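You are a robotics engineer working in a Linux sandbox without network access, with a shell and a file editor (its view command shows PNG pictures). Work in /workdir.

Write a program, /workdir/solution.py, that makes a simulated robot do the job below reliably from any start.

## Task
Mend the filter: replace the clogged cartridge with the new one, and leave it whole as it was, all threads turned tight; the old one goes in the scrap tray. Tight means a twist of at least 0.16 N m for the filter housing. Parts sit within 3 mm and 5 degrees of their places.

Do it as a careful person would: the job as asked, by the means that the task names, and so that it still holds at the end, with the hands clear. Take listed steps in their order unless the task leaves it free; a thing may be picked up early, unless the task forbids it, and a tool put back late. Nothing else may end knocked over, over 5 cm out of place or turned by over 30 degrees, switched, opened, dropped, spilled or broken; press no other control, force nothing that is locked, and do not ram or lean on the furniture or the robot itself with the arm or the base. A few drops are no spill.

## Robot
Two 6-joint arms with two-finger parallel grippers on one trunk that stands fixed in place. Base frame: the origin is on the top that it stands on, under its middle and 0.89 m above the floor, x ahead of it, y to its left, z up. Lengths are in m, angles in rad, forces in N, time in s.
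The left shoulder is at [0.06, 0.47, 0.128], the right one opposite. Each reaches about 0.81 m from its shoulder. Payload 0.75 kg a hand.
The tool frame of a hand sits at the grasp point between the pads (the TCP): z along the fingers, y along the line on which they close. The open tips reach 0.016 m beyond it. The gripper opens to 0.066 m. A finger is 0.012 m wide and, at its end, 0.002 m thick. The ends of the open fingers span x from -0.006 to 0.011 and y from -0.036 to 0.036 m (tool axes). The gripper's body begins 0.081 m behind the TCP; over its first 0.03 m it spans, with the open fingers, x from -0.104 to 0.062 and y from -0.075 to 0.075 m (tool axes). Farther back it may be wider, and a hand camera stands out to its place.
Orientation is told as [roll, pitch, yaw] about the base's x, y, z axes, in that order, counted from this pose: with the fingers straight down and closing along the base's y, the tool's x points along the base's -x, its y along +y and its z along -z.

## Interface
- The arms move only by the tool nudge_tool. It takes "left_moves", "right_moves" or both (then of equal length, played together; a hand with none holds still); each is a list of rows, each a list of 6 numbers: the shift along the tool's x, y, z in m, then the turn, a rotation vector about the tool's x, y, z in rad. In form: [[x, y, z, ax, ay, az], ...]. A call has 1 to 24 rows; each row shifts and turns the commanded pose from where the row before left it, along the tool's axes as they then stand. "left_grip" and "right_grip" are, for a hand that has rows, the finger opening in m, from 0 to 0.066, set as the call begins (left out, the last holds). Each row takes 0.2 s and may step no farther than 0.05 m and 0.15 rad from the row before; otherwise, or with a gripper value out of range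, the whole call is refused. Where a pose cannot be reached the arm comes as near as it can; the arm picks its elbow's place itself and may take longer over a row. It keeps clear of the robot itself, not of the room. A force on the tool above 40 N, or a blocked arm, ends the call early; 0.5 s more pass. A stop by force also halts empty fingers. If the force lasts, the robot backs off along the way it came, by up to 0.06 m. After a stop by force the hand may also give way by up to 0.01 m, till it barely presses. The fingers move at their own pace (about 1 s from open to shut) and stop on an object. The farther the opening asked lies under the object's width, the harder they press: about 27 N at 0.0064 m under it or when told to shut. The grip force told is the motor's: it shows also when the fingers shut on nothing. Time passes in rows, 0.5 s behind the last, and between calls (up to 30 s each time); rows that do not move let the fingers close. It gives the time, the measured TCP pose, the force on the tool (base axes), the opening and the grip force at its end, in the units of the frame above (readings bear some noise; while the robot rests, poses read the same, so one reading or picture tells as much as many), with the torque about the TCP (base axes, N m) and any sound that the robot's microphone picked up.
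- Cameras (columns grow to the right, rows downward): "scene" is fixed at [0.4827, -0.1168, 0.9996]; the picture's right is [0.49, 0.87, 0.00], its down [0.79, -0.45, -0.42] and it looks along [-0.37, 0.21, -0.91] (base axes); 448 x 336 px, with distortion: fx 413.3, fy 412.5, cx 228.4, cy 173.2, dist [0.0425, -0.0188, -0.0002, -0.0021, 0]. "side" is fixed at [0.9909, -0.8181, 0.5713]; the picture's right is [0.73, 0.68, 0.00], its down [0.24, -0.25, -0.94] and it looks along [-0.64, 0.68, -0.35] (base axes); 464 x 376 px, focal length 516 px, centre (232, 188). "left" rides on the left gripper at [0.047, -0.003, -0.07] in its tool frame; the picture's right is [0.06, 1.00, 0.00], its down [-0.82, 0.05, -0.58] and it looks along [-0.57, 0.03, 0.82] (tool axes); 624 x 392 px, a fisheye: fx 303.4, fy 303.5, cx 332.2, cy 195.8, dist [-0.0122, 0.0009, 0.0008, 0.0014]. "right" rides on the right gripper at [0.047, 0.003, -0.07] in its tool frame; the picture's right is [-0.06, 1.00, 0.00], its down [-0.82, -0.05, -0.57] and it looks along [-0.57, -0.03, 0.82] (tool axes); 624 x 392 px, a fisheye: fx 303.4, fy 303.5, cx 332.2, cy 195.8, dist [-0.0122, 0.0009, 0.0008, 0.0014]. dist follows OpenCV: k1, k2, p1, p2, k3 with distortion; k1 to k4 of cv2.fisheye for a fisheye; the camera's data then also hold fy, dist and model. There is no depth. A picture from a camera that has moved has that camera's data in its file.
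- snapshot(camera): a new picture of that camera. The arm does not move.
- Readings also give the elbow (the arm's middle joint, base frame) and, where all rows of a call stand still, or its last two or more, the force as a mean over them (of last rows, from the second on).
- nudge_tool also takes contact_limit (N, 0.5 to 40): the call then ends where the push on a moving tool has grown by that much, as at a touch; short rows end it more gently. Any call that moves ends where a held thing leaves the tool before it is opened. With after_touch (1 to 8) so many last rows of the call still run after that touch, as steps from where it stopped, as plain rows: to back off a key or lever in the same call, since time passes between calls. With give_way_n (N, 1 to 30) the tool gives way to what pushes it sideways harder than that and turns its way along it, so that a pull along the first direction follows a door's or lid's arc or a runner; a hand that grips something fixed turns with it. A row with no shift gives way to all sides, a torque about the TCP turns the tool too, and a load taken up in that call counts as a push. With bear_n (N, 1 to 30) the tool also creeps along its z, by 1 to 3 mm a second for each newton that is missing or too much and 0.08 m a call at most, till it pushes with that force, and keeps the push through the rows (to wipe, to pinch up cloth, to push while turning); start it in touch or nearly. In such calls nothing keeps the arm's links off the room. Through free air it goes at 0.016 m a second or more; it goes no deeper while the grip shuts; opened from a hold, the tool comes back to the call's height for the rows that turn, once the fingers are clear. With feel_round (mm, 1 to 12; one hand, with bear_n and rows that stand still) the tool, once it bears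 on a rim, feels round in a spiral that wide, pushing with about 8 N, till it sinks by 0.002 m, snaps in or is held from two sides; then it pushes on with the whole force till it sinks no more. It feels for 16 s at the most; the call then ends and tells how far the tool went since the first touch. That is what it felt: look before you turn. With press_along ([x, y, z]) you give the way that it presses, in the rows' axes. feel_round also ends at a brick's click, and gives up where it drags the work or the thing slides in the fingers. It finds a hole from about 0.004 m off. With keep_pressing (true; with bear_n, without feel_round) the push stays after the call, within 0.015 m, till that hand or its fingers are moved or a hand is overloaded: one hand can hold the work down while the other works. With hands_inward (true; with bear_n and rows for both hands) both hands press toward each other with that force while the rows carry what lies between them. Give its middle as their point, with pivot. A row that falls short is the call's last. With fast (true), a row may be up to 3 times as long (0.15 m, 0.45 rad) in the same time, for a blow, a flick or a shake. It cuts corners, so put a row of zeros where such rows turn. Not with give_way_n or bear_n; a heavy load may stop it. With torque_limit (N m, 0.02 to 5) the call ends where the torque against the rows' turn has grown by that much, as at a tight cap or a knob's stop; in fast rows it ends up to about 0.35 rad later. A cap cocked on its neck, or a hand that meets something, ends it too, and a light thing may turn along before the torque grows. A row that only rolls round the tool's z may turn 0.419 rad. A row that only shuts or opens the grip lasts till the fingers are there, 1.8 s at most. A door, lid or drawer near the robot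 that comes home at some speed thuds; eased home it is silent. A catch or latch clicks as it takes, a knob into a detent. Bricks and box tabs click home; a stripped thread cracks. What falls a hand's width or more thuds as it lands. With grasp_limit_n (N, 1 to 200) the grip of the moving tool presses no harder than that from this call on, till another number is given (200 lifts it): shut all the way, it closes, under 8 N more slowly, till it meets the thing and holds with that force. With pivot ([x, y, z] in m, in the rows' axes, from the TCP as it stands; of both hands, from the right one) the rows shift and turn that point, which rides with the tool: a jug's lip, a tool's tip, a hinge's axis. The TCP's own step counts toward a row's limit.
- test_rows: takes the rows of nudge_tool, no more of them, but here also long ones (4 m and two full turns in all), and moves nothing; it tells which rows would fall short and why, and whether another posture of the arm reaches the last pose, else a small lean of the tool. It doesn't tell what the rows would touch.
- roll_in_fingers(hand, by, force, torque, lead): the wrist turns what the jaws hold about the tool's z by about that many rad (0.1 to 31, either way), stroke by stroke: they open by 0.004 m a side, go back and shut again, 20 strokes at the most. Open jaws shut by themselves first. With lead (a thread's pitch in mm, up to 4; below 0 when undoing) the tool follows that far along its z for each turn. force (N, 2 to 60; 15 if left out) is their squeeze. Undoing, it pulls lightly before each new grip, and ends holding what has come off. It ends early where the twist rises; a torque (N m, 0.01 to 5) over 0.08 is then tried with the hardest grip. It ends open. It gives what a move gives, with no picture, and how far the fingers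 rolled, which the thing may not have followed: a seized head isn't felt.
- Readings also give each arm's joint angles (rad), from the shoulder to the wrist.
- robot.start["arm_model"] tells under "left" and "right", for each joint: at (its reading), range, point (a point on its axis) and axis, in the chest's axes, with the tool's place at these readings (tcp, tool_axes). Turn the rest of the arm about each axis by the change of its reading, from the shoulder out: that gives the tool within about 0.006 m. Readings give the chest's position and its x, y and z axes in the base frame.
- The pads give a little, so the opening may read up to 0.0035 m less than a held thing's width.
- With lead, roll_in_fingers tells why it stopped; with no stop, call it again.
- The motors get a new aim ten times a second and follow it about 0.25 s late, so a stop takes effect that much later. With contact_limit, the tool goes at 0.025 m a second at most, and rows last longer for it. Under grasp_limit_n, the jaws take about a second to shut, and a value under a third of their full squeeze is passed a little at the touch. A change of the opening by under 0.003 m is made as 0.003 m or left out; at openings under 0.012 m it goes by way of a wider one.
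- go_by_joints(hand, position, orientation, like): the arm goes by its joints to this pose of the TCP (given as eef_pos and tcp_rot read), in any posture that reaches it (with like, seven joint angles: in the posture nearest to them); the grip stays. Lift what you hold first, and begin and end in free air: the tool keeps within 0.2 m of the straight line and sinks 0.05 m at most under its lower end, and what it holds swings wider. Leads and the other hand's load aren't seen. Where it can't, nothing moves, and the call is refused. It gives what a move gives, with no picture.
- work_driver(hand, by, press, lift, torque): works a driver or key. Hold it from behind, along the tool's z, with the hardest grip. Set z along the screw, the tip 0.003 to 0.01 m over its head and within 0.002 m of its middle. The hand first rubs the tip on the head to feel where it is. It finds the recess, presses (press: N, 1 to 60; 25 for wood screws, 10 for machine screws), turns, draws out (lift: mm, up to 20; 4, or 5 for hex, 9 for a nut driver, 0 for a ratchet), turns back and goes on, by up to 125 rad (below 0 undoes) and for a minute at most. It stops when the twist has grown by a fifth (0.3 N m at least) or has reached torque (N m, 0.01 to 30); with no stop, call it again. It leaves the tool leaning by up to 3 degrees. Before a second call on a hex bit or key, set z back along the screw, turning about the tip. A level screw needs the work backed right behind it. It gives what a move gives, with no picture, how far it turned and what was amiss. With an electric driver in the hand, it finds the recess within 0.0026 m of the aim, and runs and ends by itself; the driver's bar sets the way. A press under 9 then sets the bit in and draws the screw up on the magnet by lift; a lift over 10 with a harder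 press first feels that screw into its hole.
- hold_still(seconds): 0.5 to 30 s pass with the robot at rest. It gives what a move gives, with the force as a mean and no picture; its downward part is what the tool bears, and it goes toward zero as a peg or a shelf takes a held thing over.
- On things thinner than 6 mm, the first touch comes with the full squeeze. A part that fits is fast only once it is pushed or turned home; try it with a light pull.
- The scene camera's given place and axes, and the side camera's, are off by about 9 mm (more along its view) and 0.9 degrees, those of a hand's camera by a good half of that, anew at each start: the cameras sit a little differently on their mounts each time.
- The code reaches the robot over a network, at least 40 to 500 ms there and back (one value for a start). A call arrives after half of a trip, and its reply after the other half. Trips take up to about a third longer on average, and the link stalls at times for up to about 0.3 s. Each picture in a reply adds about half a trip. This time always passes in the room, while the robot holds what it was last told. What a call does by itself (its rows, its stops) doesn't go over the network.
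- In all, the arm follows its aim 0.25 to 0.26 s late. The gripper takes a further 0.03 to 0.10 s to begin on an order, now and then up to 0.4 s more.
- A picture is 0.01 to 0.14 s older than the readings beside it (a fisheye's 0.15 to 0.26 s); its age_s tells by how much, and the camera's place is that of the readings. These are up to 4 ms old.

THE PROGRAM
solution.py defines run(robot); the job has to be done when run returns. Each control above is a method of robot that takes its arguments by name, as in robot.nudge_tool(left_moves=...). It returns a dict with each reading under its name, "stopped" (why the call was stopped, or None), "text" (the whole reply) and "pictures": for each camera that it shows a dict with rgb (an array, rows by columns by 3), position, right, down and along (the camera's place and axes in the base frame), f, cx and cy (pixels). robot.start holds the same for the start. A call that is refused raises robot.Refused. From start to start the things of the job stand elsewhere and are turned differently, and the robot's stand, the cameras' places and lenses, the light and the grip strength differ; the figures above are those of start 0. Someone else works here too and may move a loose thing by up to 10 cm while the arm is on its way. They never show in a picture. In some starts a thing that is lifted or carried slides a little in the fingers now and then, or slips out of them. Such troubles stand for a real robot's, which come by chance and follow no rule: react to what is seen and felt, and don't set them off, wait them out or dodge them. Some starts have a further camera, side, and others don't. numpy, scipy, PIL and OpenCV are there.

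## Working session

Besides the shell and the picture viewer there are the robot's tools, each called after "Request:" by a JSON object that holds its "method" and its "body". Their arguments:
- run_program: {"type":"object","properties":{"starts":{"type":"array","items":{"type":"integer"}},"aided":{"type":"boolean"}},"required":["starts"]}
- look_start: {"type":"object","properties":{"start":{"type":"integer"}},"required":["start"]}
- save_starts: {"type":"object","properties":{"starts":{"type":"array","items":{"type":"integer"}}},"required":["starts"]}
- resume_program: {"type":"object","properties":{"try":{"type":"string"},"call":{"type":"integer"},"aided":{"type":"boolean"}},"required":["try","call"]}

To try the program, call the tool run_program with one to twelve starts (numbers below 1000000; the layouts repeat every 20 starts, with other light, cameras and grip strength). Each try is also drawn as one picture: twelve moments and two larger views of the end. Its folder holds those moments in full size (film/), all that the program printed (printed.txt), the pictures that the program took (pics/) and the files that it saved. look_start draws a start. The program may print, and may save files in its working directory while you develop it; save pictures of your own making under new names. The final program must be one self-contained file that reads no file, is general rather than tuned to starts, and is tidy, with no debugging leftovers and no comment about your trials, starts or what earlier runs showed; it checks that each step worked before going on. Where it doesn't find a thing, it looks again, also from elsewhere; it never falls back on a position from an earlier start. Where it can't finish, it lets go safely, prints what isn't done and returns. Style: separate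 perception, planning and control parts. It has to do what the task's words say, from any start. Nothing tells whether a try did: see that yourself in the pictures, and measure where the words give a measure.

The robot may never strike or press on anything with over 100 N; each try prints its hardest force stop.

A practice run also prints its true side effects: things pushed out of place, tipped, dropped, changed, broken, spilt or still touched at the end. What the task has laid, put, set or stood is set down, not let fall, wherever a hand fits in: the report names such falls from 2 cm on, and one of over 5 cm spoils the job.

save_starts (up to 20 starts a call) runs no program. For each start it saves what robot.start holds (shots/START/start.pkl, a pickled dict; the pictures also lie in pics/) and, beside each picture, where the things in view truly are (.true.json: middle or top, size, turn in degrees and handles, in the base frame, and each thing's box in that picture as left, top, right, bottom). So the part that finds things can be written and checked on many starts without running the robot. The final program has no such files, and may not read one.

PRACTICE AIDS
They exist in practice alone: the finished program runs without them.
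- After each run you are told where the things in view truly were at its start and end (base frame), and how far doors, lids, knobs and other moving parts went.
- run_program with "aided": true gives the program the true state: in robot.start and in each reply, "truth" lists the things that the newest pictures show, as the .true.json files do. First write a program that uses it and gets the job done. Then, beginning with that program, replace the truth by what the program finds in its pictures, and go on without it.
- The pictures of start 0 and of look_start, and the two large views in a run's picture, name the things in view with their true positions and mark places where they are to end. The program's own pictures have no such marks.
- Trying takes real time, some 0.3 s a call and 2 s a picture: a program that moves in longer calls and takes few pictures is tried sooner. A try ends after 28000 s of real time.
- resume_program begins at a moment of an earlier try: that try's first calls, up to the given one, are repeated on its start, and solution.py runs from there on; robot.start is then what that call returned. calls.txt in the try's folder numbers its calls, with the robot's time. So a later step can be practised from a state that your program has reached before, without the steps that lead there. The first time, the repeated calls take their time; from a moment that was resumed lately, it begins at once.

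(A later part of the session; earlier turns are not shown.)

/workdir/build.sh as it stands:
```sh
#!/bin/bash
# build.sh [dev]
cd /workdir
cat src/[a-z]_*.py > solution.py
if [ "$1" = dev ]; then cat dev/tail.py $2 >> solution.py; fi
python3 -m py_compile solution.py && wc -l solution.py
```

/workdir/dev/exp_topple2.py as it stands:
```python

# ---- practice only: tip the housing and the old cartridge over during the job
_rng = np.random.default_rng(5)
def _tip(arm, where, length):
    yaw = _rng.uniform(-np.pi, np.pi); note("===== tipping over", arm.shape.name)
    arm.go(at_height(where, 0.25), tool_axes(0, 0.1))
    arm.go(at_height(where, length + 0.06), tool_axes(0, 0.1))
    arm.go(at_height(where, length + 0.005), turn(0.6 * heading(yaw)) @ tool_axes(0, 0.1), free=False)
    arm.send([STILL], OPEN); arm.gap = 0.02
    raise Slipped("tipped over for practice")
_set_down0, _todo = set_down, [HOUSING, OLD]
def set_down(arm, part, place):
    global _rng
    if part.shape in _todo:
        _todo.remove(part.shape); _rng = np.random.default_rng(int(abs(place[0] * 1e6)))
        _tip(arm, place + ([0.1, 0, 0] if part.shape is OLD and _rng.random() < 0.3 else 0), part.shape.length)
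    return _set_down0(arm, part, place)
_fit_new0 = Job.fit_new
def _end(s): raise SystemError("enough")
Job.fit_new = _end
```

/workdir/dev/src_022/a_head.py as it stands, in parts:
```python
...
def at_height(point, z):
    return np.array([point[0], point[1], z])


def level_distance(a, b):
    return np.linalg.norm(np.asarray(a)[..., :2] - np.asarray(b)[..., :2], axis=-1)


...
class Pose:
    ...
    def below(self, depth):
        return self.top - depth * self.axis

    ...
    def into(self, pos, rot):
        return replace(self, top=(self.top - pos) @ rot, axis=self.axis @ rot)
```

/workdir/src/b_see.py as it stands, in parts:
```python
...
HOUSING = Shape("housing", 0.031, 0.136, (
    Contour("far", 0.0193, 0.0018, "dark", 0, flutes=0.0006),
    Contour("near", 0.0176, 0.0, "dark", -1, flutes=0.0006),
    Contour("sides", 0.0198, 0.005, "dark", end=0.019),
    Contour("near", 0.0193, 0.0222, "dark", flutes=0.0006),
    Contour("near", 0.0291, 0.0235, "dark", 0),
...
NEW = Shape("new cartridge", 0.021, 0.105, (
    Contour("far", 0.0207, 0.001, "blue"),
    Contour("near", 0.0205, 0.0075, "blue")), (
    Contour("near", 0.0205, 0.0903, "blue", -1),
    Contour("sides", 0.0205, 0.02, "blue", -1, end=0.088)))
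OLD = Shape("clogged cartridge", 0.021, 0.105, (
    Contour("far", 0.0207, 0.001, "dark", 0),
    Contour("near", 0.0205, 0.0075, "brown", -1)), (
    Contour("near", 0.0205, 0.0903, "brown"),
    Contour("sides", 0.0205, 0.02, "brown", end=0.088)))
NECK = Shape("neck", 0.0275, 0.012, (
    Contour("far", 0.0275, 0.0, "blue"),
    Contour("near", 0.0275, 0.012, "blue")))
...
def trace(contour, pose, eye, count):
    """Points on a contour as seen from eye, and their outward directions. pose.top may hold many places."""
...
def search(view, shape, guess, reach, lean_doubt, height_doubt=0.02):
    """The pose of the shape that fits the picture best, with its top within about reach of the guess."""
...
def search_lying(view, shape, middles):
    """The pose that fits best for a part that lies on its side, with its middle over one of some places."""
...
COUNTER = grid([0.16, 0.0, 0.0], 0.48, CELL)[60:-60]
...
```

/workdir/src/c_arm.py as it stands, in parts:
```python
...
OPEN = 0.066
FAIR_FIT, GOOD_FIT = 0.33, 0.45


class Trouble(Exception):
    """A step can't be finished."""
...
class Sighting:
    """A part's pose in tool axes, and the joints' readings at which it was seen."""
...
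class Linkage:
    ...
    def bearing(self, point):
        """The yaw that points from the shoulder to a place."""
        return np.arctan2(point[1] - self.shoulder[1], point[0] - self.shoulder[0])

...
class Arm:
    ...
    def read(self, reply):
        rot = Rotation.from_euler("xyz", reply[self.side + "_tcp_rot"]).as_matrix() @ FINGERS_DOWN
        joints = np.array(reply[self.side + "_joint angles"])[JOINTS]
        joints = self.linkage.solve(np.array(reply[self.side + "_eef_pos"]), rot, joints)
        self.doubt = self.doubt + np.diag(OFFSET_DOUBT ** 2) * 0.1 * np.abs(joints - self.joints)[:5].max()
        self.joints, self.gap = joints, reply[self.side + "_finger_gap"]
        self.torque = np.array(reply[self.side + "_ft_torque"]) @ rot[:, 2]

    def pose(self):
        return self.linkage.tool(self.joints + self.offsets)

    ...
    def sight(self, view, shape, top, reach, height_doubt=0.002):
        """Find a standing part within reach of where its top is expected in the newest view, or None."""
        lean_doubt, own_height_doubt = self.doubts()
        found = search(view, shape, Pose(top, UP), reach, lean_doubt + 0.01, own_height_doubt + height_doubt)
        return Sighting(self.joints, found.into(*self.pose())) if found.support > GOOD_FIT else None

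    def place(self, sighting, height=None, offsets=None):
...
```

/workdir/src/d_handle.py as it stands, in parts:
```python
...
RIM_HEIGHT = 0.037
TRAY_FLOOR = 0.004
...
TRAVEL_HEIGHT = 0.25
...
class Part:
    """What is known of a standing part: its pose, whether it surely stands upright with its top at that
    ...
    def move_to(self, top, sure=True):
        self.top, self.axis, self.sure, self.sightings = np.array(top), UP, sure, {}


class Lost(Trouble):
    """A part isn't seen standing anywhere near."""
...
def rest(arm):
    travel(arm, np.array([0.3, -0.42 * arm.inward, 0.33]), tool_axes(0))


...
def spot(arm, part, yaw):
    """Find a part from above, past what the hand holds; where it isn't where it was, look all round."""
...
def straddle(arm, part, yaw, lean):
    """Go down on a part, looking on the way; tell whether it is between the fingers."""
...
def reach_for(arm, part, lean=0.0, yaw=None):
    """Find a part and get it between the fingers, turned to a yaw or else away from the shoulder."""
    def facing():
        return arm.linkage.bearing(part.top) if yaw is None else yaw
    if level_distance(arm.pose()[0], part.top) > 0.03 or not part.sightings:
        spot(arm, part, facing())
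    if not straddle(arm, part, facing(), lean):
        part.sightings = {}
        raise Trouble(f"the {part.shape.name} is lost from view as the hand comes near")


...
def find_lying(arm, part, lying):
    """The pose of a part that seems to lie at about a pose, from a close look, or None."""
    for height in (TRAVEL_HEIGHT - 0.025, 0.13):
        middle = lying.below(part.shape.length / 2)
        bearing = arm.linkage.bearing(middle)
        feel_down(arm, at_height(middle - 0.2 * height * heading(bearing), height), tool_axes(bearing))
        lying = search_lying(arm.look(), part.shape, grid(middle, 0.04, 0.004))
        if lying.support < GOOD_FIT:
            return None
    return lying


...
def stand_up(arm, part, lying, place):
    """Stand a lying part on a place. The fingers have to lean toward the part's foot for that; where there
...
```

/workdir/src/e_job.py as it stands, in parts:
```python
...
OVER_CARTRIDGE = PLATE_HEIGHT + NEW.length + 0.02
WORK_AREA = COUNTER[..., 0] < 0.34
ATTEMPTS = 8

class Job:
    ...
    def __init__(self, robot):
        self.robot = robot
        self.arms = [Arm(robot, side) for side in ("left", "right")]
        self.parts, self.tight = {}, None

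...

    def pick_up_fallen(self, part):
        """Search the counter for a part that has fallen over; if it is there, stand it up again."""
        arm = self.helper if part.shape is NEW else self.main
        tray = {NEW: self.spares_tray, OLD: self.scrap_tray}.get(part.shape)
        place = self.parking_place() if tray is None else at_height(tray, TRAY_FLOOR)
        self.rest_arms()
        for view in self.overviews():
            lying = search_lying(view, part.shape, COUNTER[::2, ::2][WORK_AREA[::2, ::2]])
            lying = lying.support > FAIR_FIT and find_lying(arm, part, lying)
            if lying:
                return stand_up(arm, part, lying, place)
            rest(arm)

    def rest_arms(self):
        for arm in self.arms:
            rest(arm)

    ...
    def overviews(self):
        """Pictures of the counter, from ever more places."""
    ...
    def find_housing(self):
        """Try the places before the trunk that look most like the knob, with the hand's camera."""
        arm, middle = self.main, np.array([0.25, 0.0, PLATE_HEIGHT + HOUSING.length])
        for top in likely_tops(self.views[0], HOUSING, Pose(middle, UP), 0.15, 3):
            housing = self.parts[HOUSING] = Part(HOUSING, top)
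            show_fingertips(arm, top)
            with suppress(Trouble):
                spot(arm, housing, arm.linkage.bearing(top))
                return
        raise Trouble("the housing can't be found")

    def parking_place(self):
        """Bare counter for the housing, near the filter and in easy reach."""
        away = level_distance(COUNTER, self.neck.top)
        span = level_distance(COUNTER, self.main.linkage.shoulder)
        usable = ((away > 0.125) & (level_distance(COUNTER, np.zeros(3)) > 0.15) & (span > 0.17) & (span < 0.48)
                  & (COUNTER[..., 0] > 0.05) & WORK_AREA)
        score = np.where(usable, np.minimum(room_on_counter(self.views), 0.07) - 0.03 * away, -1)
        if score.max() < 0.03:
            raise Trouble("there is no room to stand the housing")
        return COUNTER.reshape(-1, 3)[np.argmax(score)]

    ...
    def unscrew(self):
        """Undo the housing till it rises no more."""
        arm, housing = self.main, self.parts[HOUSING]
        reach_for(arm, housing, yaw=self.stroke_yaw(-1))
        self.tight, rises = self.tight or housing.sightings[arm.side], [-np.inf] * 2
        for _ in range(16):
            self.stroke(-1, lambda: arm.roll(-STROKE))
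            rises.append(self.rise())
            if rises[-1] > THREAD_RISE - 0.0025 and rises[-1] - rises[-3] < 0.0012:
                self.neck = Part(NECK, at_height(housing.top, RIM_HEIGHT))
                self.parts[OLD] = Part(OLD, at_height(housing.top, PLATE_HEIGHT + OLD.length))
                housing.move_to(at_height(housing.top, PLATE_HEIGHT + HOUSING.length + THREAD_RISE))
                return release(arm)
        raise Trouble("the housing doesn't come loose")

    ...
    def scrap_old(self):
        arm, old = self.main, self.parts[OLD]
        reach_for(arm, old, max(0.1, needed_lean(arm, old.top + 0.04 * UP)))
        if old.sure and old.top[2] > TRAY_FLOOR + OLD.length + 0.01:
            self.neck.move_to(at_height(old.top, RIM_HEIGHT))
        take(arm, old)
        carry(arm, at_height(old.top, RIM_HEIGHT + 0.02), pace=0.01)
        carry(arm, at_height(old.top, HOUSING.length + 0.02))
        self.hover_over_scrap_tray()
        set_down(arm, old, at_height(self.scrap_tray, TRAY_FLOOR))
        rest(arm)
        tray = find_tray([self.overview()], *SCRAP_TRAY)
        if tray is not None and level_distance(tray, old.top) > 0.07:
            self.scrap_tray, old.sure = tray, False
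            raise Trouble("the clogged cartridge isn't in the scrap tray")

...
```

View /workdir/runs/026_start3/film.png

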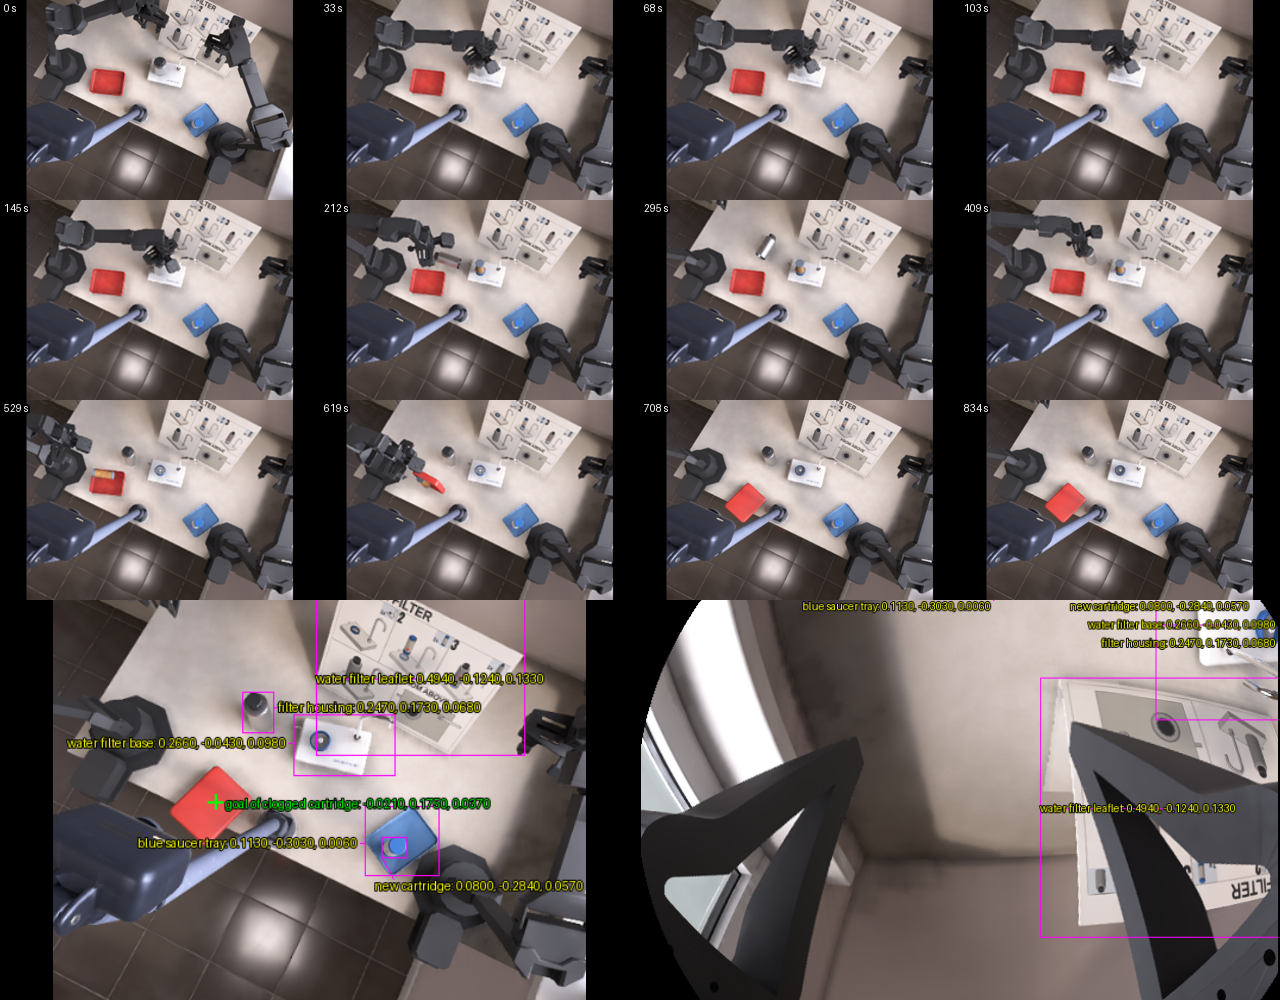

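```bash
cd /workdir && python3 - <<'E'
import re,glob,collections,numpy as np
D=collections.defaultdict(list)
for f in glob.glob('runs/02[0256]_*/trace.txt')+glob.glob('runs/019_*/trace.txt'):
    for l in open(f):
        m=re.search(r'fit (.*?) r([\d.]+) sup ([\d.]+) top \[(.*?)\].*tilt (\d+).*err \[(.*?)\]',l)
        if m and m[2] in('0.04','0.14'):
            e=np.linalg.norm(np.array(eval(m[6]))[:2]); top=eval(m[4])
            D[m[1],m[2],bool(e<30 and int(m[5])<20)].append((float(m[3]),round(np.hypot(top[0],top[1]))))
for k in sorted(D):
    v=sorted(D[k]); print(k,len(v),v[:12] if k[2] else v[::-1][:22])
E
for s in 3 4 5 10; do echo "--- $s"; sed -n '/tipping/,$p' runs/026_start$s/trace.txt | grep -E "STOP|SLIP|TROUBLE|lying |take/grip" | grep -v "contact_limit.*Tz -*0\...  $" | cut -c1-190 | head -40; done
```

```text
('clogged cartridge', '0.04', False) 40 [(0.43, 208), (0.33, 256), (0.32, 255), (0.31, 272), (0.31, 246), (0.3, 317), (0.3, 258), (0.29, 305), (0.29, 295), (0.29, 289), (0.29, 264), (0.28, 297), (0.28, 296), (0.28, 253), (0.27, 270), (0.27, 233), (0.26, 281), (0.26, 274), (0.26, 263), (0.25, 257), (0.25, 210), (0.24, 281)]
('clogged cartridge', '0.04', True) 47 [(0.23, 228), (0.24, 232), (0.38, 241), (0.39, 240), (0.44, 239), (0.45, 238), (0.67, 239), (0.71, 204), (0.72, 261), (0.73, 231), (0.74, 265), (0.75, 266)]
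('clogged cartridge', '0.14', False) 41 [(0.45, 250), (0.42, 186), (0.4, 323), (0.39, 205), (0.39, 142), (0.38, 203), (0.38, 152), (0.37, 224), (0.36, 221), (0.35, 226), (0.35, 204), (0.35, 189), (0.35, 165), (0.34, 249), (0.34, 238), (0.34, 231), (0.34, 221), (0.33, 178), (0.33, 169), (0.32, 254), (0.31, 318), (0.3, 338)]
('clogged cartridge', '0.14', True) 5 [(0.21, 236), (0.38, 241), (0.4, 240), (0.44, 239), (0.45, 238)]
('housing', '0.04', False) 83 [(0.66, 123), (0.64, 89), (0.61, 123), (0.57, 90), (0.54, 84), (0.53, 80), (0.5, 85), (0.49, 126), (0.47, 79), (0.47, 68), (0.46, 72), (0.46, 62), (0.45, 58), (0.44, 126), (0.44, 78), (0.44, 77), (0.44, 73), (0.44, 52), (0.42, 79), (0.41, 124), (0.41, 124), (0.41, 85)]
('housing', '0.04', True) 176 [(0.48, 181), (0.52, 182), (0.61, 263), (0.61, 349), (0.63, 143), (0.64, 182), (0.65, 315), (0.66, 364), (0.67, 360), (0.67, 362), (0.68, 185), (0.68, 217)]
('housing', '0.14', False) 71 [(0.5, 125), (0.48, 87), (0.46, 87), (0.46, 66), (0.45, 126), (0.45, 78), (0.44, 73), (0.44, 52), (0.43, 124), (0.43, 47), (0.42, 53), (0.41, 85), (0.41, 71), (0.4, 124), (0.39, 49), (0.38, 126), (0.38, 124), (0.38, 57), (0.37, 125), (0.37, 124), (0.37, 83), (0.37, 72)]
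('new cartridge', '0.04', False) 49 [(0.91, 311), (0.3, 270), (0.26, 291), (0.24, 227), (0.21, 262), (0.21, 232), (0.2, 271), (0.19, 352), (0.19, 268), (0.19, 224), (0.19, 209), (0.18, 352), (0.18, 349), (0.18, 344), (0.18, 305), (0.18, 269), (0.18, 269), (0.17, 351), (0.17, 319), (0.17, 316), (0.17, 247), (0.17, 244)]
('new cartridge', '0.04', True) 63 [(0.75, 260), (0.76, 203), (0.76, 261), (0.76, 266), (0.76, 317), (0.78, 316), (0.79, 218), (0.79, 268), (0.8, 217), (0.8, 244), (0.8, 258), (0.81, 142)]
('new cartridge', '0.14', False) 30 [(0.3, 270), (0.26, 347), (0.23, 346), (0.23, 269), (0.21, 273), (0.18, 270), (0.18, 269), (0.17, 250), (0.17, 249), (0.17, 245), (0.16, 295), (0.16, 295), (0.16, 273), (0.15, 295), (0.15, 282), (0.15, 270), (0.15, 269), (0.15, 269), (0.15, 268), (0.15, 261), (0.15, 246), (0.15, 235)]
('new cartridge', '0.14', True) 18 [(0.66, 174), (0.71, 289), (0.75, 261), (0.75, 306), (0.76, 308), (0.79, 289), (0.8, 309), (0.81, 309), (0.82, 324), (0.83, 243), (0.84, 310), (0.84, 324)]
--- 3
!!!!! TROUBLE tipped over for practice
!!!!! TROUBLE the housing can't be found
   pic24 lying housing sup 0.74 flipped 0.21 top [224.0, 266.9, 26.4] axis [-0.11  0.99  0.05] ([0.235, 0.185, 0.031], 90, 'err', [-3.7, 14.4, -8.1])
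   pic25 lying housing sup 0.68 flipped 0.14 top [230.8, 256.4, 32.0] axis [-0.1   0.99 -0.03] ([0.235, 0.185, 0.031], 90, 'err', [2.9, 3.7, 2.8])
   pic26 lying housing sup 0.24 flipped 0.07 top [254.2, 280.5, 53.2] axis [0.03 1.   0.09] ([0.302, 0.224, 0.031], 90, 'err', [-50.2, -11.2, 16.1])
   pic27 lying housing sup 0.55 flipped 0.28 top [237.3, 239.0, 35.6] axis [-1.    0.09 -0.01] ([0.302, 0.224, 0.031], 90, 'err', [3.0, 8.8, 5.3])
   pic28 lying housing sup 0.68 flipped 0.14 top [375.2, 224.0, 31.2] axis [ 0.99 -0.02  0.11] ([0.302, 0.224, 0.031], 90, 'err', [5.7, 1.6, -7.6])
   pic29 lying housing sup 0.59 flipped 0.14 top [372.3, 224.9, 31.2] axis [ 1.   -0.04  0.01] ([0.302, 0.224, 0.031], 90, 'err', [2.3, 3.3, -0.7])
#157 t349 l take_lying/take/grip n1 0  p [359.6, 223.1, 37.7] gap 39.7 Fz 4.8 Tz -0.01  
#175 t394 l take_housing/take/grip n1 0  p [249.2, 183.3, 134.6] gap 39.2 Fz 3.6 Tz -0.04  
#195 t428 l scrap_old/take/grip n1 0  p [259.2, 12.4, 130.5] gap 40.6 Fz 3.7 Tz 0.01  
!!!!! TROUBLE tipped over for practice
!!!!! TROUBLE the clogged cartridge can't be found
   pic46 lying clogged cartridge sup 0.66 flipped 0.56 top [119.4, 224.0, 23.7] axis [ 0.31 -0.95 -0.02] ([0.11, 0.262, 0.025], 90, 'err', [-6.9, 11.9, -0.5])
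   pic47 lying clogged cartridge sup 0.72 flipped 0.58 top [123.6, 222.0, 21.8] axis [ 0.3  -0.95 -0.06] ([0.11, 0.262, 0.025], 90, 'err', [-2.0, 10.0, 0.0])
   pic48 lying clogged cartridge sup 0.76 flipped 0.65 top [123.8, 221.3, 21.4] axis [ 0.3  -0.95 -0.06] ([0.11, 0.262, 0.025], 90, 'err', [-1.7, 9.3, -0.4])
#247 t566 l take_lying/take/grip n1 0  p [121.4, 230.3, 26.1] gap 42.9 Fz 1.9 Tz -0.03  
!!!!! TROUBLE the clogged cartridge is lost from view as the hand comes near
!!!!! TROUBLE the clogged cartridge is lost from view as the hand comes near
#296 t662 l reach_for/straddle/go n10   p [92.3, 227.5, 171.5] gap 65.9 Fz 2.2 Tz 0.04 STOP stopped in row 10 (left hand): the force on the tool passed its limit at 40 N (the readings are fr
!!!!! TROUBLE the left arm was stopped: stopped in row 10 (left hand): the force on the tool passed its limit at 40 N (the readings are from after the stop); the commanded pose is now the me
!!!!! TROUBLE the clogged cartridge is lost from view as the hand comes near
!!!!! TROUBLE the clogged cartridge can't be found
   pic69 lying clogged cartridge sup 0.28 flipped 0.27 top [52.9, 231.3, 25.1] axis [ 0.29  0.96 -0.01] ([0.015, 0.2, 0.021], 90, 'err', [22.5, -18.9, 4.6])
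   pic70 lying clogged cartridge sup 0.37 flipped 0.36 top [27.9, 253.4, 30.2] axis [ 0.87 -0.48  0.06] None
   pic71 lying clogged cartridge sup 0.26 flipped 0.26 top [1.2, 226.7, 20.0] axis [ 0.93 -0.36 -0.04] None
   pic72 lying clogged cartridge sup 0.16 flipped 0.14 top [-97.0, 176.0, 31.3] axis [-0.64 -0.77  0.01] None
   pic73 lying clogged cartridge sup 0.43 flipped 0.23 top [167.3, -332.7, 11.7] axis [-0.88  0.47  0.07] None
!!!!! TROUBLE a place is out of reach
--- 4
!!!!! TROUBLE tipped over for practice
!!!!! TROUBLE the housing can't be found
   pic25 lying housing sup 0.58 flipped 0.20 top [182.5, 251.8, 36.2] axis [-0.68  0.73 -0.02] ([0.22, 0.201, 0.031], 90, 'err', [8.7, 0.9, 6.5])
   pic26 lying housing sup 0.80 flipped 0.22 top [162.5, 238.6, 31.0] axis [-0.66  0.75 -0.04] ([0.22, 0.201, 0.031], 90, 'err', [-12.8, -13.6, 2.6])
   pic27 lying housing sup 0.72 flipped 0.14 top [162.3, 239.6, 30.9] axis [-0.66  0.75 -0.02] ([0.22, 0.201, 0.031], 90, 'err', [-13.1, -12.7, 1.4])
#149 t344 l take_lying/take/grip n1 0  p [174.5, 231.8, 34.5] gap 40.0 Fz 0.6 Tz -0.07  
#170 t405 l take_housing/take/grip n1 0  p [221.5, 190.4, 133.6] gap 38.6 Fz 0.2 Tz -0.04  
#190 t444 l scrap_old/take/grip n1 0  p [136.7, 22.2, 127.4] gap 40.0 Fz 3.0 Tz 0.02  
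!!!!! TROUBLE tipped over for practice
!!!!! TROUBLE the clogged cartridge can't be found
   pic44 lying clogged cartridge sup 0.63 flipped 0.49 top [73.0, 283.2, 22.5] axis [-0.25  0.97 -0.05] ([0.075, 0.232, 0.025], 90, 'err', [10.9, 0.4, -0.0])
   pic45 lying clogged cartridge sup 0.66 flipped 0.67 top [70.7, 192.1, 21.5] axis [ 0.2  -0.97 -0.1 ] ([0.075, 0.232, 0.025], 90, 'err', [-15.0, 11.2, 1.9])
   pic46 lying clogged cartridge sup 0.61 flipped 0.60 top [51.7, 285.5, 26.7] axis [-0.22  0.98  0.03] ([0.075, 0.232, 0.025], 90, 'err', [-11.9, 2.3, 0.1])
#243 t604 l take_lying/feel_down/go n35  {'contact_limit': 16} p [60.7, 273.1, 59.8] gap 66.1 Fz 2.8 Tz 0.02 STOP out of reach ["left joints allow a turn about the tool's z of: [0.698, -5.41
#249 t626 l take_lying/take/grip n1 0  p [52.2, 272.8, 29.9] gap 40.6 Fz 2.3 Tz -0.08  
#259 t666 l stand_up/feel_down/go n35  {'contact_limit': 16} p [88.3, 247.7, 51.0] foot [-2.3, 248.4, 43.5] Fz -1.3 Tz -0.08 STOP stopped in row 4 (left hand): the force on the tool changed 
!!!!! TROUBLE the clogged cartridge can't be found
   pic47 lying clogged cartridge sup 0.65 flipped 0.48 top [111.8, 239.8, 22.0] axis [ 1.   -0.05  0.03] ([0.05, 0.239, 0.025], 90, 'err', [9.4, 3.2, -4.5])
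   pic48 lying clogged cartridge sup 0.65 flipped 0.55 top [88.4, 236.9, 22.3] axis [ 1.   -0.09  0.  ] ([0.05, 0.239, 0.025], 90, 'err', [-13.9, 2.5, -2.8])
   pic49 lying clogged cartridge sup 0.57 flipped 0.48 top [88.1, 238.8, 25.2] axis [ 0.99 -0.1  -0.04] ([0.05, 0.239, 0.025], 90, 'err', [-14.1, 5.1, 2.1])
#284 t756 l take_lying/feel_down/go n34  {'contact_limit': 16} p [78.8, 237.1, 85.2] gap 65.8 Fz 0.0 Tz 0.02 STOP stopped in row 23 (left hand): the force on the tool changed by as much as w
#290 t778 l take_lying/take/grip n1 0  p [76.4, 240.9, 30.1] gap 39.8 Fz 4.9 Tz -0.01  
#299 t812 l stand_up/feel_down/go n35  {'contact_limit': 16} p [89.8, 250.5, 30.0] foot [-3.5, 250.2, 28.2] Fz 0.0 Tz 0.06 STOP stopped in row 11 (left hand): the force on the tool changed b
!!!!! TROUBLE the clogged cartridge can't be found
   pic50 lying clogged cartridge sup 0.66 flipped 0.50 top [124.3, 255.6, 15.1] axis [1.   0.05 0.01] ([0.063, 0.248, 0.025], 90, 'err', [8.9, 4.9, -10.3])
   pic51 lying clogged cartridge sup 0.64 flipped 0.57 top [102.2, 250.8, 22.0] axis [ 1.    0.02 -0.01] ([0.063, 0.248, 0.025], 90, 'err', [-13.3, 1.8, -2.4])
   pic52 lying clogged cartridge sup 0.64 flipped 0.52 top [103.4, 250.8, 21.0] axis [ 1.    0.02 -0.03] ([0.063, 0.248, 0.025], 90, 'err', [-12.1, 2.0, -2.5])
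#325 t903 l take_lying/feel_down/go n35  {'contact_limit': 16} p [90.5, 248.8, 35.7] gap 65.5 Fz 0.2 Tz -0.06 STOP stopped in row 8 (left hand): the force on the tool changed by as much as w
#331 t926 l take_lying/take/grip n1 0  p [92.0, 251.0, 24.7] gap 38.6 Fz 9.3 Tz -0.04  
!!!!! TROUBLE the clogged cartridge can't be found
   pic53 lying clogged cartridge sup 0.69 flipped 0.52 top [126.6, 257.8, 18.5] axis [1.   0.06 0.01] ([0.065, 0.251, 0.025], 90, 'err', [9.2, 3.7, -6.9])
   pic54 lying clogged cartridge sup 0.65 flipped 0.54 top [104.0, 252.8, 19.8] axis [ 1.    0.02 -0.03] ([0.065, 0.251, 0.025], 90, 'err', [-13.5, 0.7, -3.6])
   pic55 lying clogged cartridge sup 0.64 flipped 0.61 top [106.9, 252.9, 20.6] axis [1.   0.04 0.02] ([0.065, 0.251, 0.025], 90, 'err', [-10.5, -0.1, -5.2])
#366 t1052 l take_lying/feel_down/go n35  {'contact_limit': 16} p [94.6, 250.6, 34.2] gap 65.5 Fz -0.7 Tz 0.04 STOP stopped in row 8 (left hand): the force on the tool changed by as much as 
#372 t1074 l take_lying/take/grip n1 0  p [95.9, 252.8, 25.7] gap 39.2 Fz 14.0 Tz -0.07  
!!!!! TROUBLE the clogged cartridge can't be found
   pic56 lying clogged cartridge sup 0.66 flipped 0.49 top [125.8, 263.0, 22.0] axis [1.   0.07 0.01] ([0.064, 0.257, 0.025], 90, 'err', [9.4, 2.2, -3.5])
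   pic57 lying clogged cartridge sup 0.69 flipped 0.53 top [103.7, 258.4, 21.8] axis [ 1.    0.01 -0.01] ([0.064, 0.257, 0.025], 90, 'err', [-12.7, 1.0, -2.9])
   pic58 lying clogged cartridge sup 0.66 flipped 0.51 top [103.3, 260.3, 24.7] axis [ 1.   -0.   -0.04] ([0.064, 0.257, 0.025], 90, 'err', [-13.2, 3.6, 1.7])
#407 t1195 l take_lying/feel_down/go n35  {'contact_limit': 16} p [92.0, 258.0, 34.1] gap 65.8 Fz 0.6 Tz 0.02 STOP stopped in row 9 (left hand): the force on the tool changed by as much as w
--- 5
!!!!! TROUBLE tipped over for practice
!!!!! TROUBLE the housing can't be found
   pic26 lying housing sup 0.74 flipped 0.35 top [321.3, 106.3, 21.7] axis [ 0.96 -0.29 -0.04] ([0.271, 0.128, 0.031], 90, 'err', [-14.7, -1.9, -6.9])
   pic27 lying housing sup 0.71 flipped 0.17 top [338.9, 100.2, 32.1] axis [ 0.96 -0.29 -0.  ] ([0.271, 0.128, 0.031], 90, 'err', [2.9, -7.8, 1.1])
   pic28 lying housing sup 0.33 flipped 0.06 top [246.9, 79.7, 33.6] axis [ 0.11 -0.99 -0.01] ([0.271, 0.128, 0.031], 90, 'err', [-31.8, 19.2, 3.4])
   pic29 lying housing sup 0.44 flipped 0.21 top [223.5, 174.5, 35.8] axis [ 0.57  0.82 -0.05] ([0.271, 0.128, 0.031], 90, 'err', [-85.9, -9.4, 8.5])
   pic30 lying housing sup 0.41 flipped 0.14 top [253.0, 70.4, 21.3] axis [ 0.51 -0.86  0.1 ] ([0.271, 0.128, 0.031], 90, 'err', [-52.3, 0.7, -16.7])
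   pic31 lying housing sup 0.82 flipped 0.22 top [345.3, 97.6, 37.1] axis [ 0.96 -0.27  0.06] ([0.271, 0.128, 0.031], 90, 'err', [9.0, -11.9, 2.2])
   pic32 lying housing sup 0.71 flipped 0.11 top [341.0, 101.6, 38.9] axis [ 0.96 -0.28  0.07] ([0.271, 0.128, 0.031], 90, 'err', [4.8, -7.5, 3.4])
   pic33 lying housing sup 0.44 flipped 0.13 top [343.2, 100.6, 31.2] axis [ 0.96 -0.29 -0.01] ([0.271, 0.128, 0.031], 90, 'err', [7.1, -7.6, 0.7])
   pic34 lying housing sup 0.33 flipped 0.25 top [-64.9, 487.9, 37.9] axis [-0.99  0.16  0.04] ([0.271, 0.128, 0.031], 90, 'err', [-268.8, 349.2, 4.1])
!!!!! TROUBLE a place is out of reach
!!!!! TROUBLE the housing can't be found
   pic40 lying housing sup 0.73 flipped 0.31 top [321.1, 106.1, 23.1] axis [ 0.96 -0.29 -0.03] ([0.271, 0.128, 0.031], 90, 'err', [-14.9, -2.2, -5.6])
   pic41 lying housing sup 0.74 flipped 0.17 top [339.0, 100.5, 31.9] axis [ 0.96 -0.29 -0.  ] ([0.271, 0.128, 0.031], 90, 'err', [3.0, -7.4, 1.0])
   pic42 lying housing sup 0.33 flipped 0.13 top [246.2, 76.8, 29.4] axis [ 0.11 -0.99  0.02] ([0.271, 0.128, 0.031], 90, 'err', [-32.1, 16.4, -2.8])
   pic43 lying housing sup 0.41 flipped 0.23 top [228.4, 168.0, 32.3] axis [ 0.62  0.78 -0.09] ([0.271, 0.128, 0.031], 90, 'err', [-84.6, -13.1, 7.3])
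   pic44 lying housing sup 0.42 flipped 0.06 top [202.4, 31.7, 39.5] axis [-0.29 -0.96  0.04] ([0.271, 0.128, 0.031], 90, 'err', [-48.9, -31.2, 6.0])
   pic45 lying housing sup 0.86 flipped 0.22 top [345.3, 97.6, 37.8] axis [ 0.96 -0.27  0.06] ([0.271, 0.128, 0.031], 90, 'err', [9.0, -11.9, 2.7])
   pic46 lying housing sup 0.70 flipped 0.13 top [340.8, 101.6, 38.4] axis [ 0.96 -0.28  0.06] ([0.271, 0.128, 0.031], 90, 'err', [4.7, -7.4, 3.2])
   pic47 lying housing sup 0.43 flipped 0.12 top [342.7, 100.8, 32.4] axis [ 0.96 -0.29  0.01] ([0.271, 0.128, 0.031], 90, 'err', [6.6, -7.6, 0.9])
   pic48 lying housing sup 0.38 flipped 0.20 top [16.6, 272.5, 39.3] axis [-0.97 -0.25 -0.01] ([0.271, 0.128, 0.031], 90, 'err', [-188.6, 161.6, 9.1])
   pic49 lying housing sup 0.29 flipped 0.10 top [42.6, 274.8, 21.4] axis [-0.91 -0.41 -0.02] ([0.271, 0.128, 0.031], 90, 'err', [-166.3, 174.7, -8.3])
!!!!! TROUBLE the housing can't be found
   pic55 lying housing sup 0.75 flipped 0.34 top [321.0, 106.1, 21.8] axis [ 0.96 -0.29 -0.04] ([0.271, 0.128, 0.031], 90, 'err', [-15.0, -2.0, -6.5])
   pic56 lying housing sup 0.72 flipped 0.20 top [339.0, 100.3, 31.8] axis [ 0.96 -0.29 -0.  ] ([0.271, 0.128, 0.031], 90, 'err', [3.0, -7.8, 0.8])
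   pic57 lying housing sup 0.51 flipped 0.12 top [340.9, 104.6, 40.1] axis [ 0.96 -0.26  0.07] ([0.271, 0.128, 0.031], 90, 'err', [4.4, -5.6, 4.1])
#275 t782 l take_lying/feel_down/go n33  {'contact_limit': 16} p [330.9, 106.6, 212.9] gap 66.0 Fz -4.7 Tz 0.05 STOP stopped in row 7 (left hand): the force on the tool changed by as much as
#281 t801 l take_lying/take/grip n1 0  p [325.1, 107.0, 45.6] gap 38.7 Fz 1.2 Tz 0.00  
#288 t827 l stand_up/feel_down/go n34  {'contact_limit': 16} p [330.2, 150.4, 44.9] foot [209.8, 149.2, 29.8] Fz -1.5 Tz -0.02 STOP stopped in row 7 (left hand): the force on the tool change
!!!!! TROUBLE the housing can't be found
   pic58 lying housing sup 0.63 flipped 0.18 top [321.8, 154.3, 21.2] axis [ 1.    0.   -0.03] ([0.269, 0.155, 0.031], 90, 'err', [-15.2, -0.9, -7.6])
   pic59 lying housing sup 0.64 flipped 0.16 top [339.9, 147.8, 31.7] axis [1.   0.01 0.  ] ([0.269, 0.155, 0.031], 90, 'err', [2.9, -7.7, 0.6])
   pic60 lying housing sup 0.48 flipped 0.10 top [340.5, 151.7, 35.0] axis [ 1.    0.02 -0.02] ([0.269, 0.155, 0.031], 90, 'err', [3.5, -4.7, 5.6])
#313 t909 l take_lying/take/grip n1 0  p [328.5, 150.6, 41.8] gap 38.9 Fz 8.5 Tz 0.07  
#331 t954 l take_housing/take/grip n1 0  p [297.0, 152.3, 134.6] gap 39.2 Fz -0.2 Tz -0.03  
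#352 t989 l scrap_old/take/grip n1 0  p [203.2, 28.5, 128.6] gap 40.7 Fz 1.2 Tz -0.09  
!!!!! TROUBLE tipped over for practice
!!!!! TROUBLE the clogged cartridge can't be found
   pic77 lying clogged cartridge sup 0.81 flipped 0.64 top [67.7, 247.6, 14.0] axis [-0.95 -0.31  0.01] ([0.133, 0.263, 0.025], 90, 'err', [-15.4, 1.0, -11.5])
--- 10
!!!!! TROUBLE tipped over for practice
!!!!! TROUBLE the housing can't be found
   pic31 lying housing sup 0.75 flipped 0.20 top [143.6, -109.9, 41.9] axis [-0.88  0.47 -0.03] ([0.208, -0.163, 0.031], 90, 'err', [-4.5, 20.9, 12.7])
   pic32 lying housing sup 0.72 flipped 0.09 top [148.5, -128.4, 32.7] axis [-0.88  0.48 -0.  ] ([0.208, -0.163, 0.031], 90, 'err', [0.1, 1.9, 1.8])
   pic33 lying housing sup 0.67 flipped 0.10 top [147.8, -129.2, 35.0] axis [-0.87  0.48  0.02] ([0.208, -0.163, 0.031], 90, 'err', [-0.7, 0.8, 2.9])
#160 t359 r take_lying/take/grip n1 0  p [157.4, -135.6, 39.3] gap 39.1 Fz 2.3 Tz 0.05  
#180 t414 r take_housing/take/grip n1 0  p [223.9, -143.6, 133.4] gap 38.9 Fz 2.2 Tz 0.02  
#208 t463 r scrap_old/take/grip n1 0  p [195.3, -17.4, 131.6] gap 40.7 Fz 0.7 Tz 0.00  
!!!!! TROUBLE tipped over for practice
!!!!! TROUBLE the clogged cartridge can't be found
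   pic52 lying clogged cartridge sup 0.78 flipped 0.63 top [7.2, -180.9, 29.2] axis [-0.2   0.98 -0.01] ([0.025, -0.253, 0.025], 90, 'err', [-7.5, 20.6, 4.6])
   pic53 lying clogged cartridge sup 0.86 flipped 0.69 top [15.8, -211.1, 23.8] axis [-0.18  0.98 -0.11] ([0.025, -0.253, 0.025], 90, 'err', [0.5, -9.3, 4.6])
   pic54 lying clogged cartridge sup 0.81 flipped 0.67 top [15.7, -209.8, 22.8] axis [-0.18  0.98 -0.07] ([0.025, -0.253, 0.025], 90, 'err', [0.3, -8.3, 1.5])
#260 t608 r take_lying/take/grip n1 0  p [18.5, -221.5, 27.8] gap 42.8 Fz 3.8 Tz -0.03  
!!!!! TROUBLE the clogged cartridge is lost from view as the hand comes near
!!!!! TROUBLE the clogged cartridge is lost from view as the hand comes near
!!!!! TROUBLE the clogged cartridge can't be found
   pic69 lying clogged cartridge sup 0.84 flipped 0.63 top [217.1, -203.1, 26.3] axis [ 1.   -0.01 -0.02] ([0.172, -0.222, 0.025], 90, 'err', [-7.4, 19.3, 2.4])
   pic70 lying clogged cartridge sup 0.78 flipped 0.59 top [219.7, -225.5, 26.6] axis [ 0.99  0.03 -0.1 ] ([0.172, -0.222, 0.025], 90, 'err', [-4.5, -5.1, 7.0])
   pic71 lying clogged cartridge sup 0.66 flipped 0.56 top [223.4, -224.2, 22.7] axis [ 1.   -0.   -0.01] ([0.172, -0.222, 0.025], 90, 'err', [-1.1, -2.1, -1.9])
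#332 t804 r take_lying/feel_down/go n35  {'contact_limit': 16} p [214.9, -221.3, 42.8] gap 65.8 Fz -1.2 Tz -0.11 STOP stopped in row 7 (right hand): the force on the tool changed by as much 
#337 t822 r take_lying/feel_down/go n35  {'contact_limit': 16} p [215.1, -216.5, 62.0] gap 65.8 Fz 1.0 Tz -0.01 STOP stopped in row 4 (right hand): the force on the tool changed by as much a
#342 t841 r take_lying/feel_down/go n35  {'contact_limit': 16} p [212.9, -218.2, 37.8] gap 65.8 Fz 0.4 Tz 0.05 STOP stopped in row 10 (right hand): the force on the tool changed by as much a
!!!!! TROUBLE the clogged cartridge lies where the hand can't get at it
!!!!! TROUBLE the clogged cartridge can't be found
   pic77 lying clogged cartridge sup 0.84 flipped 0.62 top [217.5, -201.9, 28.0] axis [ 1.    0.01 -0.02] ([0.172, -0.222, 0.025], 90, 'err', [-7.0, 19.5, 3.8])
   pic78 lying clogged cartridge sup 0.77 flipped 0.56 top [219.8, -225.3, 26.6] axis [ 1.    0.03 -0.08] ([0.172, -0.222, 0.025], 90, 'err', [-4.5, -4.7, 5.9])
   pic79 lying clogged cartridge sup 0.66 flipped 0.54 top [223.4, -224.0, 22.9] axis [ 1.    0.   -0.01] ([0.172, -0.222, 0.025], 90, 'err', [-1.1, -2.0, -1.6])
#381 t957 r take_lying/feel_down/go n35  {'contact_limit': 16} p [214.1, -221.8, 42.6] gap 65.8 Fz -0.5 Tz -0.09 STOP stopped in row 7 (right hand): the force on the tool changed by as much 
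#386 t975 r take_lying/feel_down/go n35  {'contact_limit': 16} p [215.5, -215.7, 60.8] gap 65.8 Fz 0.4 Tz 0.02 STOP stopped in row 4 (right hand): the force on the tool changed by as much as
#392 t1000 r take_lying/take/grip n1 0  p [212.3, -226.5, 28.1] gap 43.2 Fz 1.5 Tz 0.13  
!!!!! TROUBLE the clogged cartridge can't be found
```

```bash
cd /workdir && python3 - <<'E'
p='src/d_handle.py'; s=open(p).read()
s=s.replace("for height in (TRAVEL_HEIGHT - 0.025, 0.13):","for height in (TRAVEL_HEIGHT - 0.025, 1.25 * part.shape.length):")
s=s.replace('''    if level_distance(arm.pose()[0], part.top) > 0.03 or not part.sightings:
        spot(arm, part, facing())
    if not straddle(arm, part, facing(), lean):
        part.sightings = {}
        raise Trouble(f"the {part.shape.name} is lost from view as the hand comes near")
''','''    expected = part.top
    if level_distance(arm.pose()[0], part.top) > 0.03 or not part.sightings:
        spot(arm, part, facing())
    if not straddle(arm, part, facing(), lean):
        part.move_to(expected, part.sure)
        raise Lost(part)
''')
open(p,'w').write(s)
p='src/c_arm.py'; s=open(p).read()
s=s.replace('''        return Sighting(self.joints, found.into(*self.pose())) if found.support > GOOD_FIT else None
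''','''        if found.support < GOOD_FIT or level_distance(found.top, np.zeros(3)) < TRUNK_FOOT:
            return None
        return Sighting(self.joints, found.into(*self.pose()))
''')
s=s.replace("FAIR_FIT, GOOD_FIT = 0.33, 0.45\n","FAIR_FIT, GOOD_FIT = 0.33, 0.45\nTRUNK_FOOT = 0.095  # what looks like a round part so near the trunk's axis is the trunk's own foot\n")
open(p,'w').write(s)
p='src/e_job.py'; s=open(p).read()
s=s.replace("WORK_AREA = COUNTER[..., 0] < 0.34","WORK_AREA = (COUNTER[..., 0] > 0) & (COUNTER[..., 0] < 0.34) & (np.abs(COUNTER[..., 1]) < 0.38)")
s=s.replace('''        """Search the counter for a part that has fallen over; if it is there, stand it up again."""''','''        """Search the counter for a part that has fallen over, and stand it up, unless it lies where it belongs."""''')
s=s.replace('''            if lying:
                return stand_up(arm, part, lying, place)
''','''            if lying:
                self.scrapped = part.shape is OLD and level_distance(lying.below(OLD.length / 2), place) < 0.07
                return self.scrapped or stand_up(arm, part, lying, place)
''')
s=s.replace("self.parts, self.tight = {}, None","self.parts, self.tight, self.scrapped = {}, None, False")
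s=s.replace('''        arm, old = self.main, self.parts[OLD]
        reach_for(''','''        arm, old = self.main, self.parts[OLD]
        if self.scrapped:
            return rest(arm)
        reach_for(''')
open(p,'w').write(s)
E
grep -n "parking_place" -A12 src/e_job.py | sed -n 1,5p; ./build.sh dev dev/exp_topple2.py
```

```text
49:        place = self.parking_place() if tray is None else at_height(tray, TRAY_FLOOR)
50-        self.rest_arms()
51-        for view in self.overviews():
52-            lying = search_lying(view, part.shape, COUNTER[::2, ::2][WORK_AREA[::2, ::2]])
53-            lying = lying.support > FAIR_FIT and find_lying(arm, part, lying)
1437 solution.py
```

```bash
cd /workdir && python3 - <<'E'
p='src/e_job.py'; s=open(p).read()
a=s.index('    def pick_up_fallen('); b=s.index('    def rest_arms(')
s=s[:a]+'''    def pick_up_fallen(self, part):
        """If a part has fallen over, stand it up again, unless it lies where it belongs."""
        arm = self.helper if part.shape is NEW else self.main
        lying = self.find_fallen(arm, part)
        if not lying:
            return
        if part.shape is HOUSING:
            stand_up(arm, part, lying, self.parking_place())
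        elif part.shape is NEW:
            stand_up(arm, part, lying, at_height(self.spares_tray, TRAY_FLOOR))
        elif level_distance(lying.below(OLD.length / 2), self.scrap_tray) > IN_TRAY:
            stand_up(arm, part, lying, at_height(self.scrap_tray, TRAY_FLOOR))
        else:
            self.scrapped = True

'''+s[b:]
s=s.replace('''    def parking_place(self):''','''    def find_fallen(self, arm, part):
        """The pose of a part that lies somewhere on the counter, or None."""
        self.rest_arms()
        for view in self.overviews():
            guess = search_lying(view, part.shape, COUNTER[::2, ::2][WORK_AREA[::2, ::2]])
            lying = guess.support > FAIR_FIT and find_lying(arm, part, guess)
            if lying:
                return lying
            rest(arm)
        return None

    def parking_place(self):''')
s=s.replace('''                spot(arm, housing, arm.linkage.bearing(top))
                return
''','''                spot(arm, housing, arm.linkage.bearing(top))
                self.neck = Part(NECK, at_height(housing.top, RIM_HEIGHT))
                return
''')
s=s.replace('''                self.neck = Part(NECK, at_height(housing.top, RIM_HEIGHT))
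                self.parts[OLD]''','''                self.neck.move_to(at_height(housing.top, RIM_HEIGHT))
                self.parts[OLD]''')
s=s.replace("level_distance(tray, old.top) > 0.07","level_distance(tray, old.top) > IN_TRAY")
s=s.replace("ATTEMPTS = 8","IN_TRAY = 0.07\nATTEMPTS = 8")
open(p,'w').write(s)
E
./build.sh dev dev/exp_topple2.py
```

```text
1451 solution.py
```

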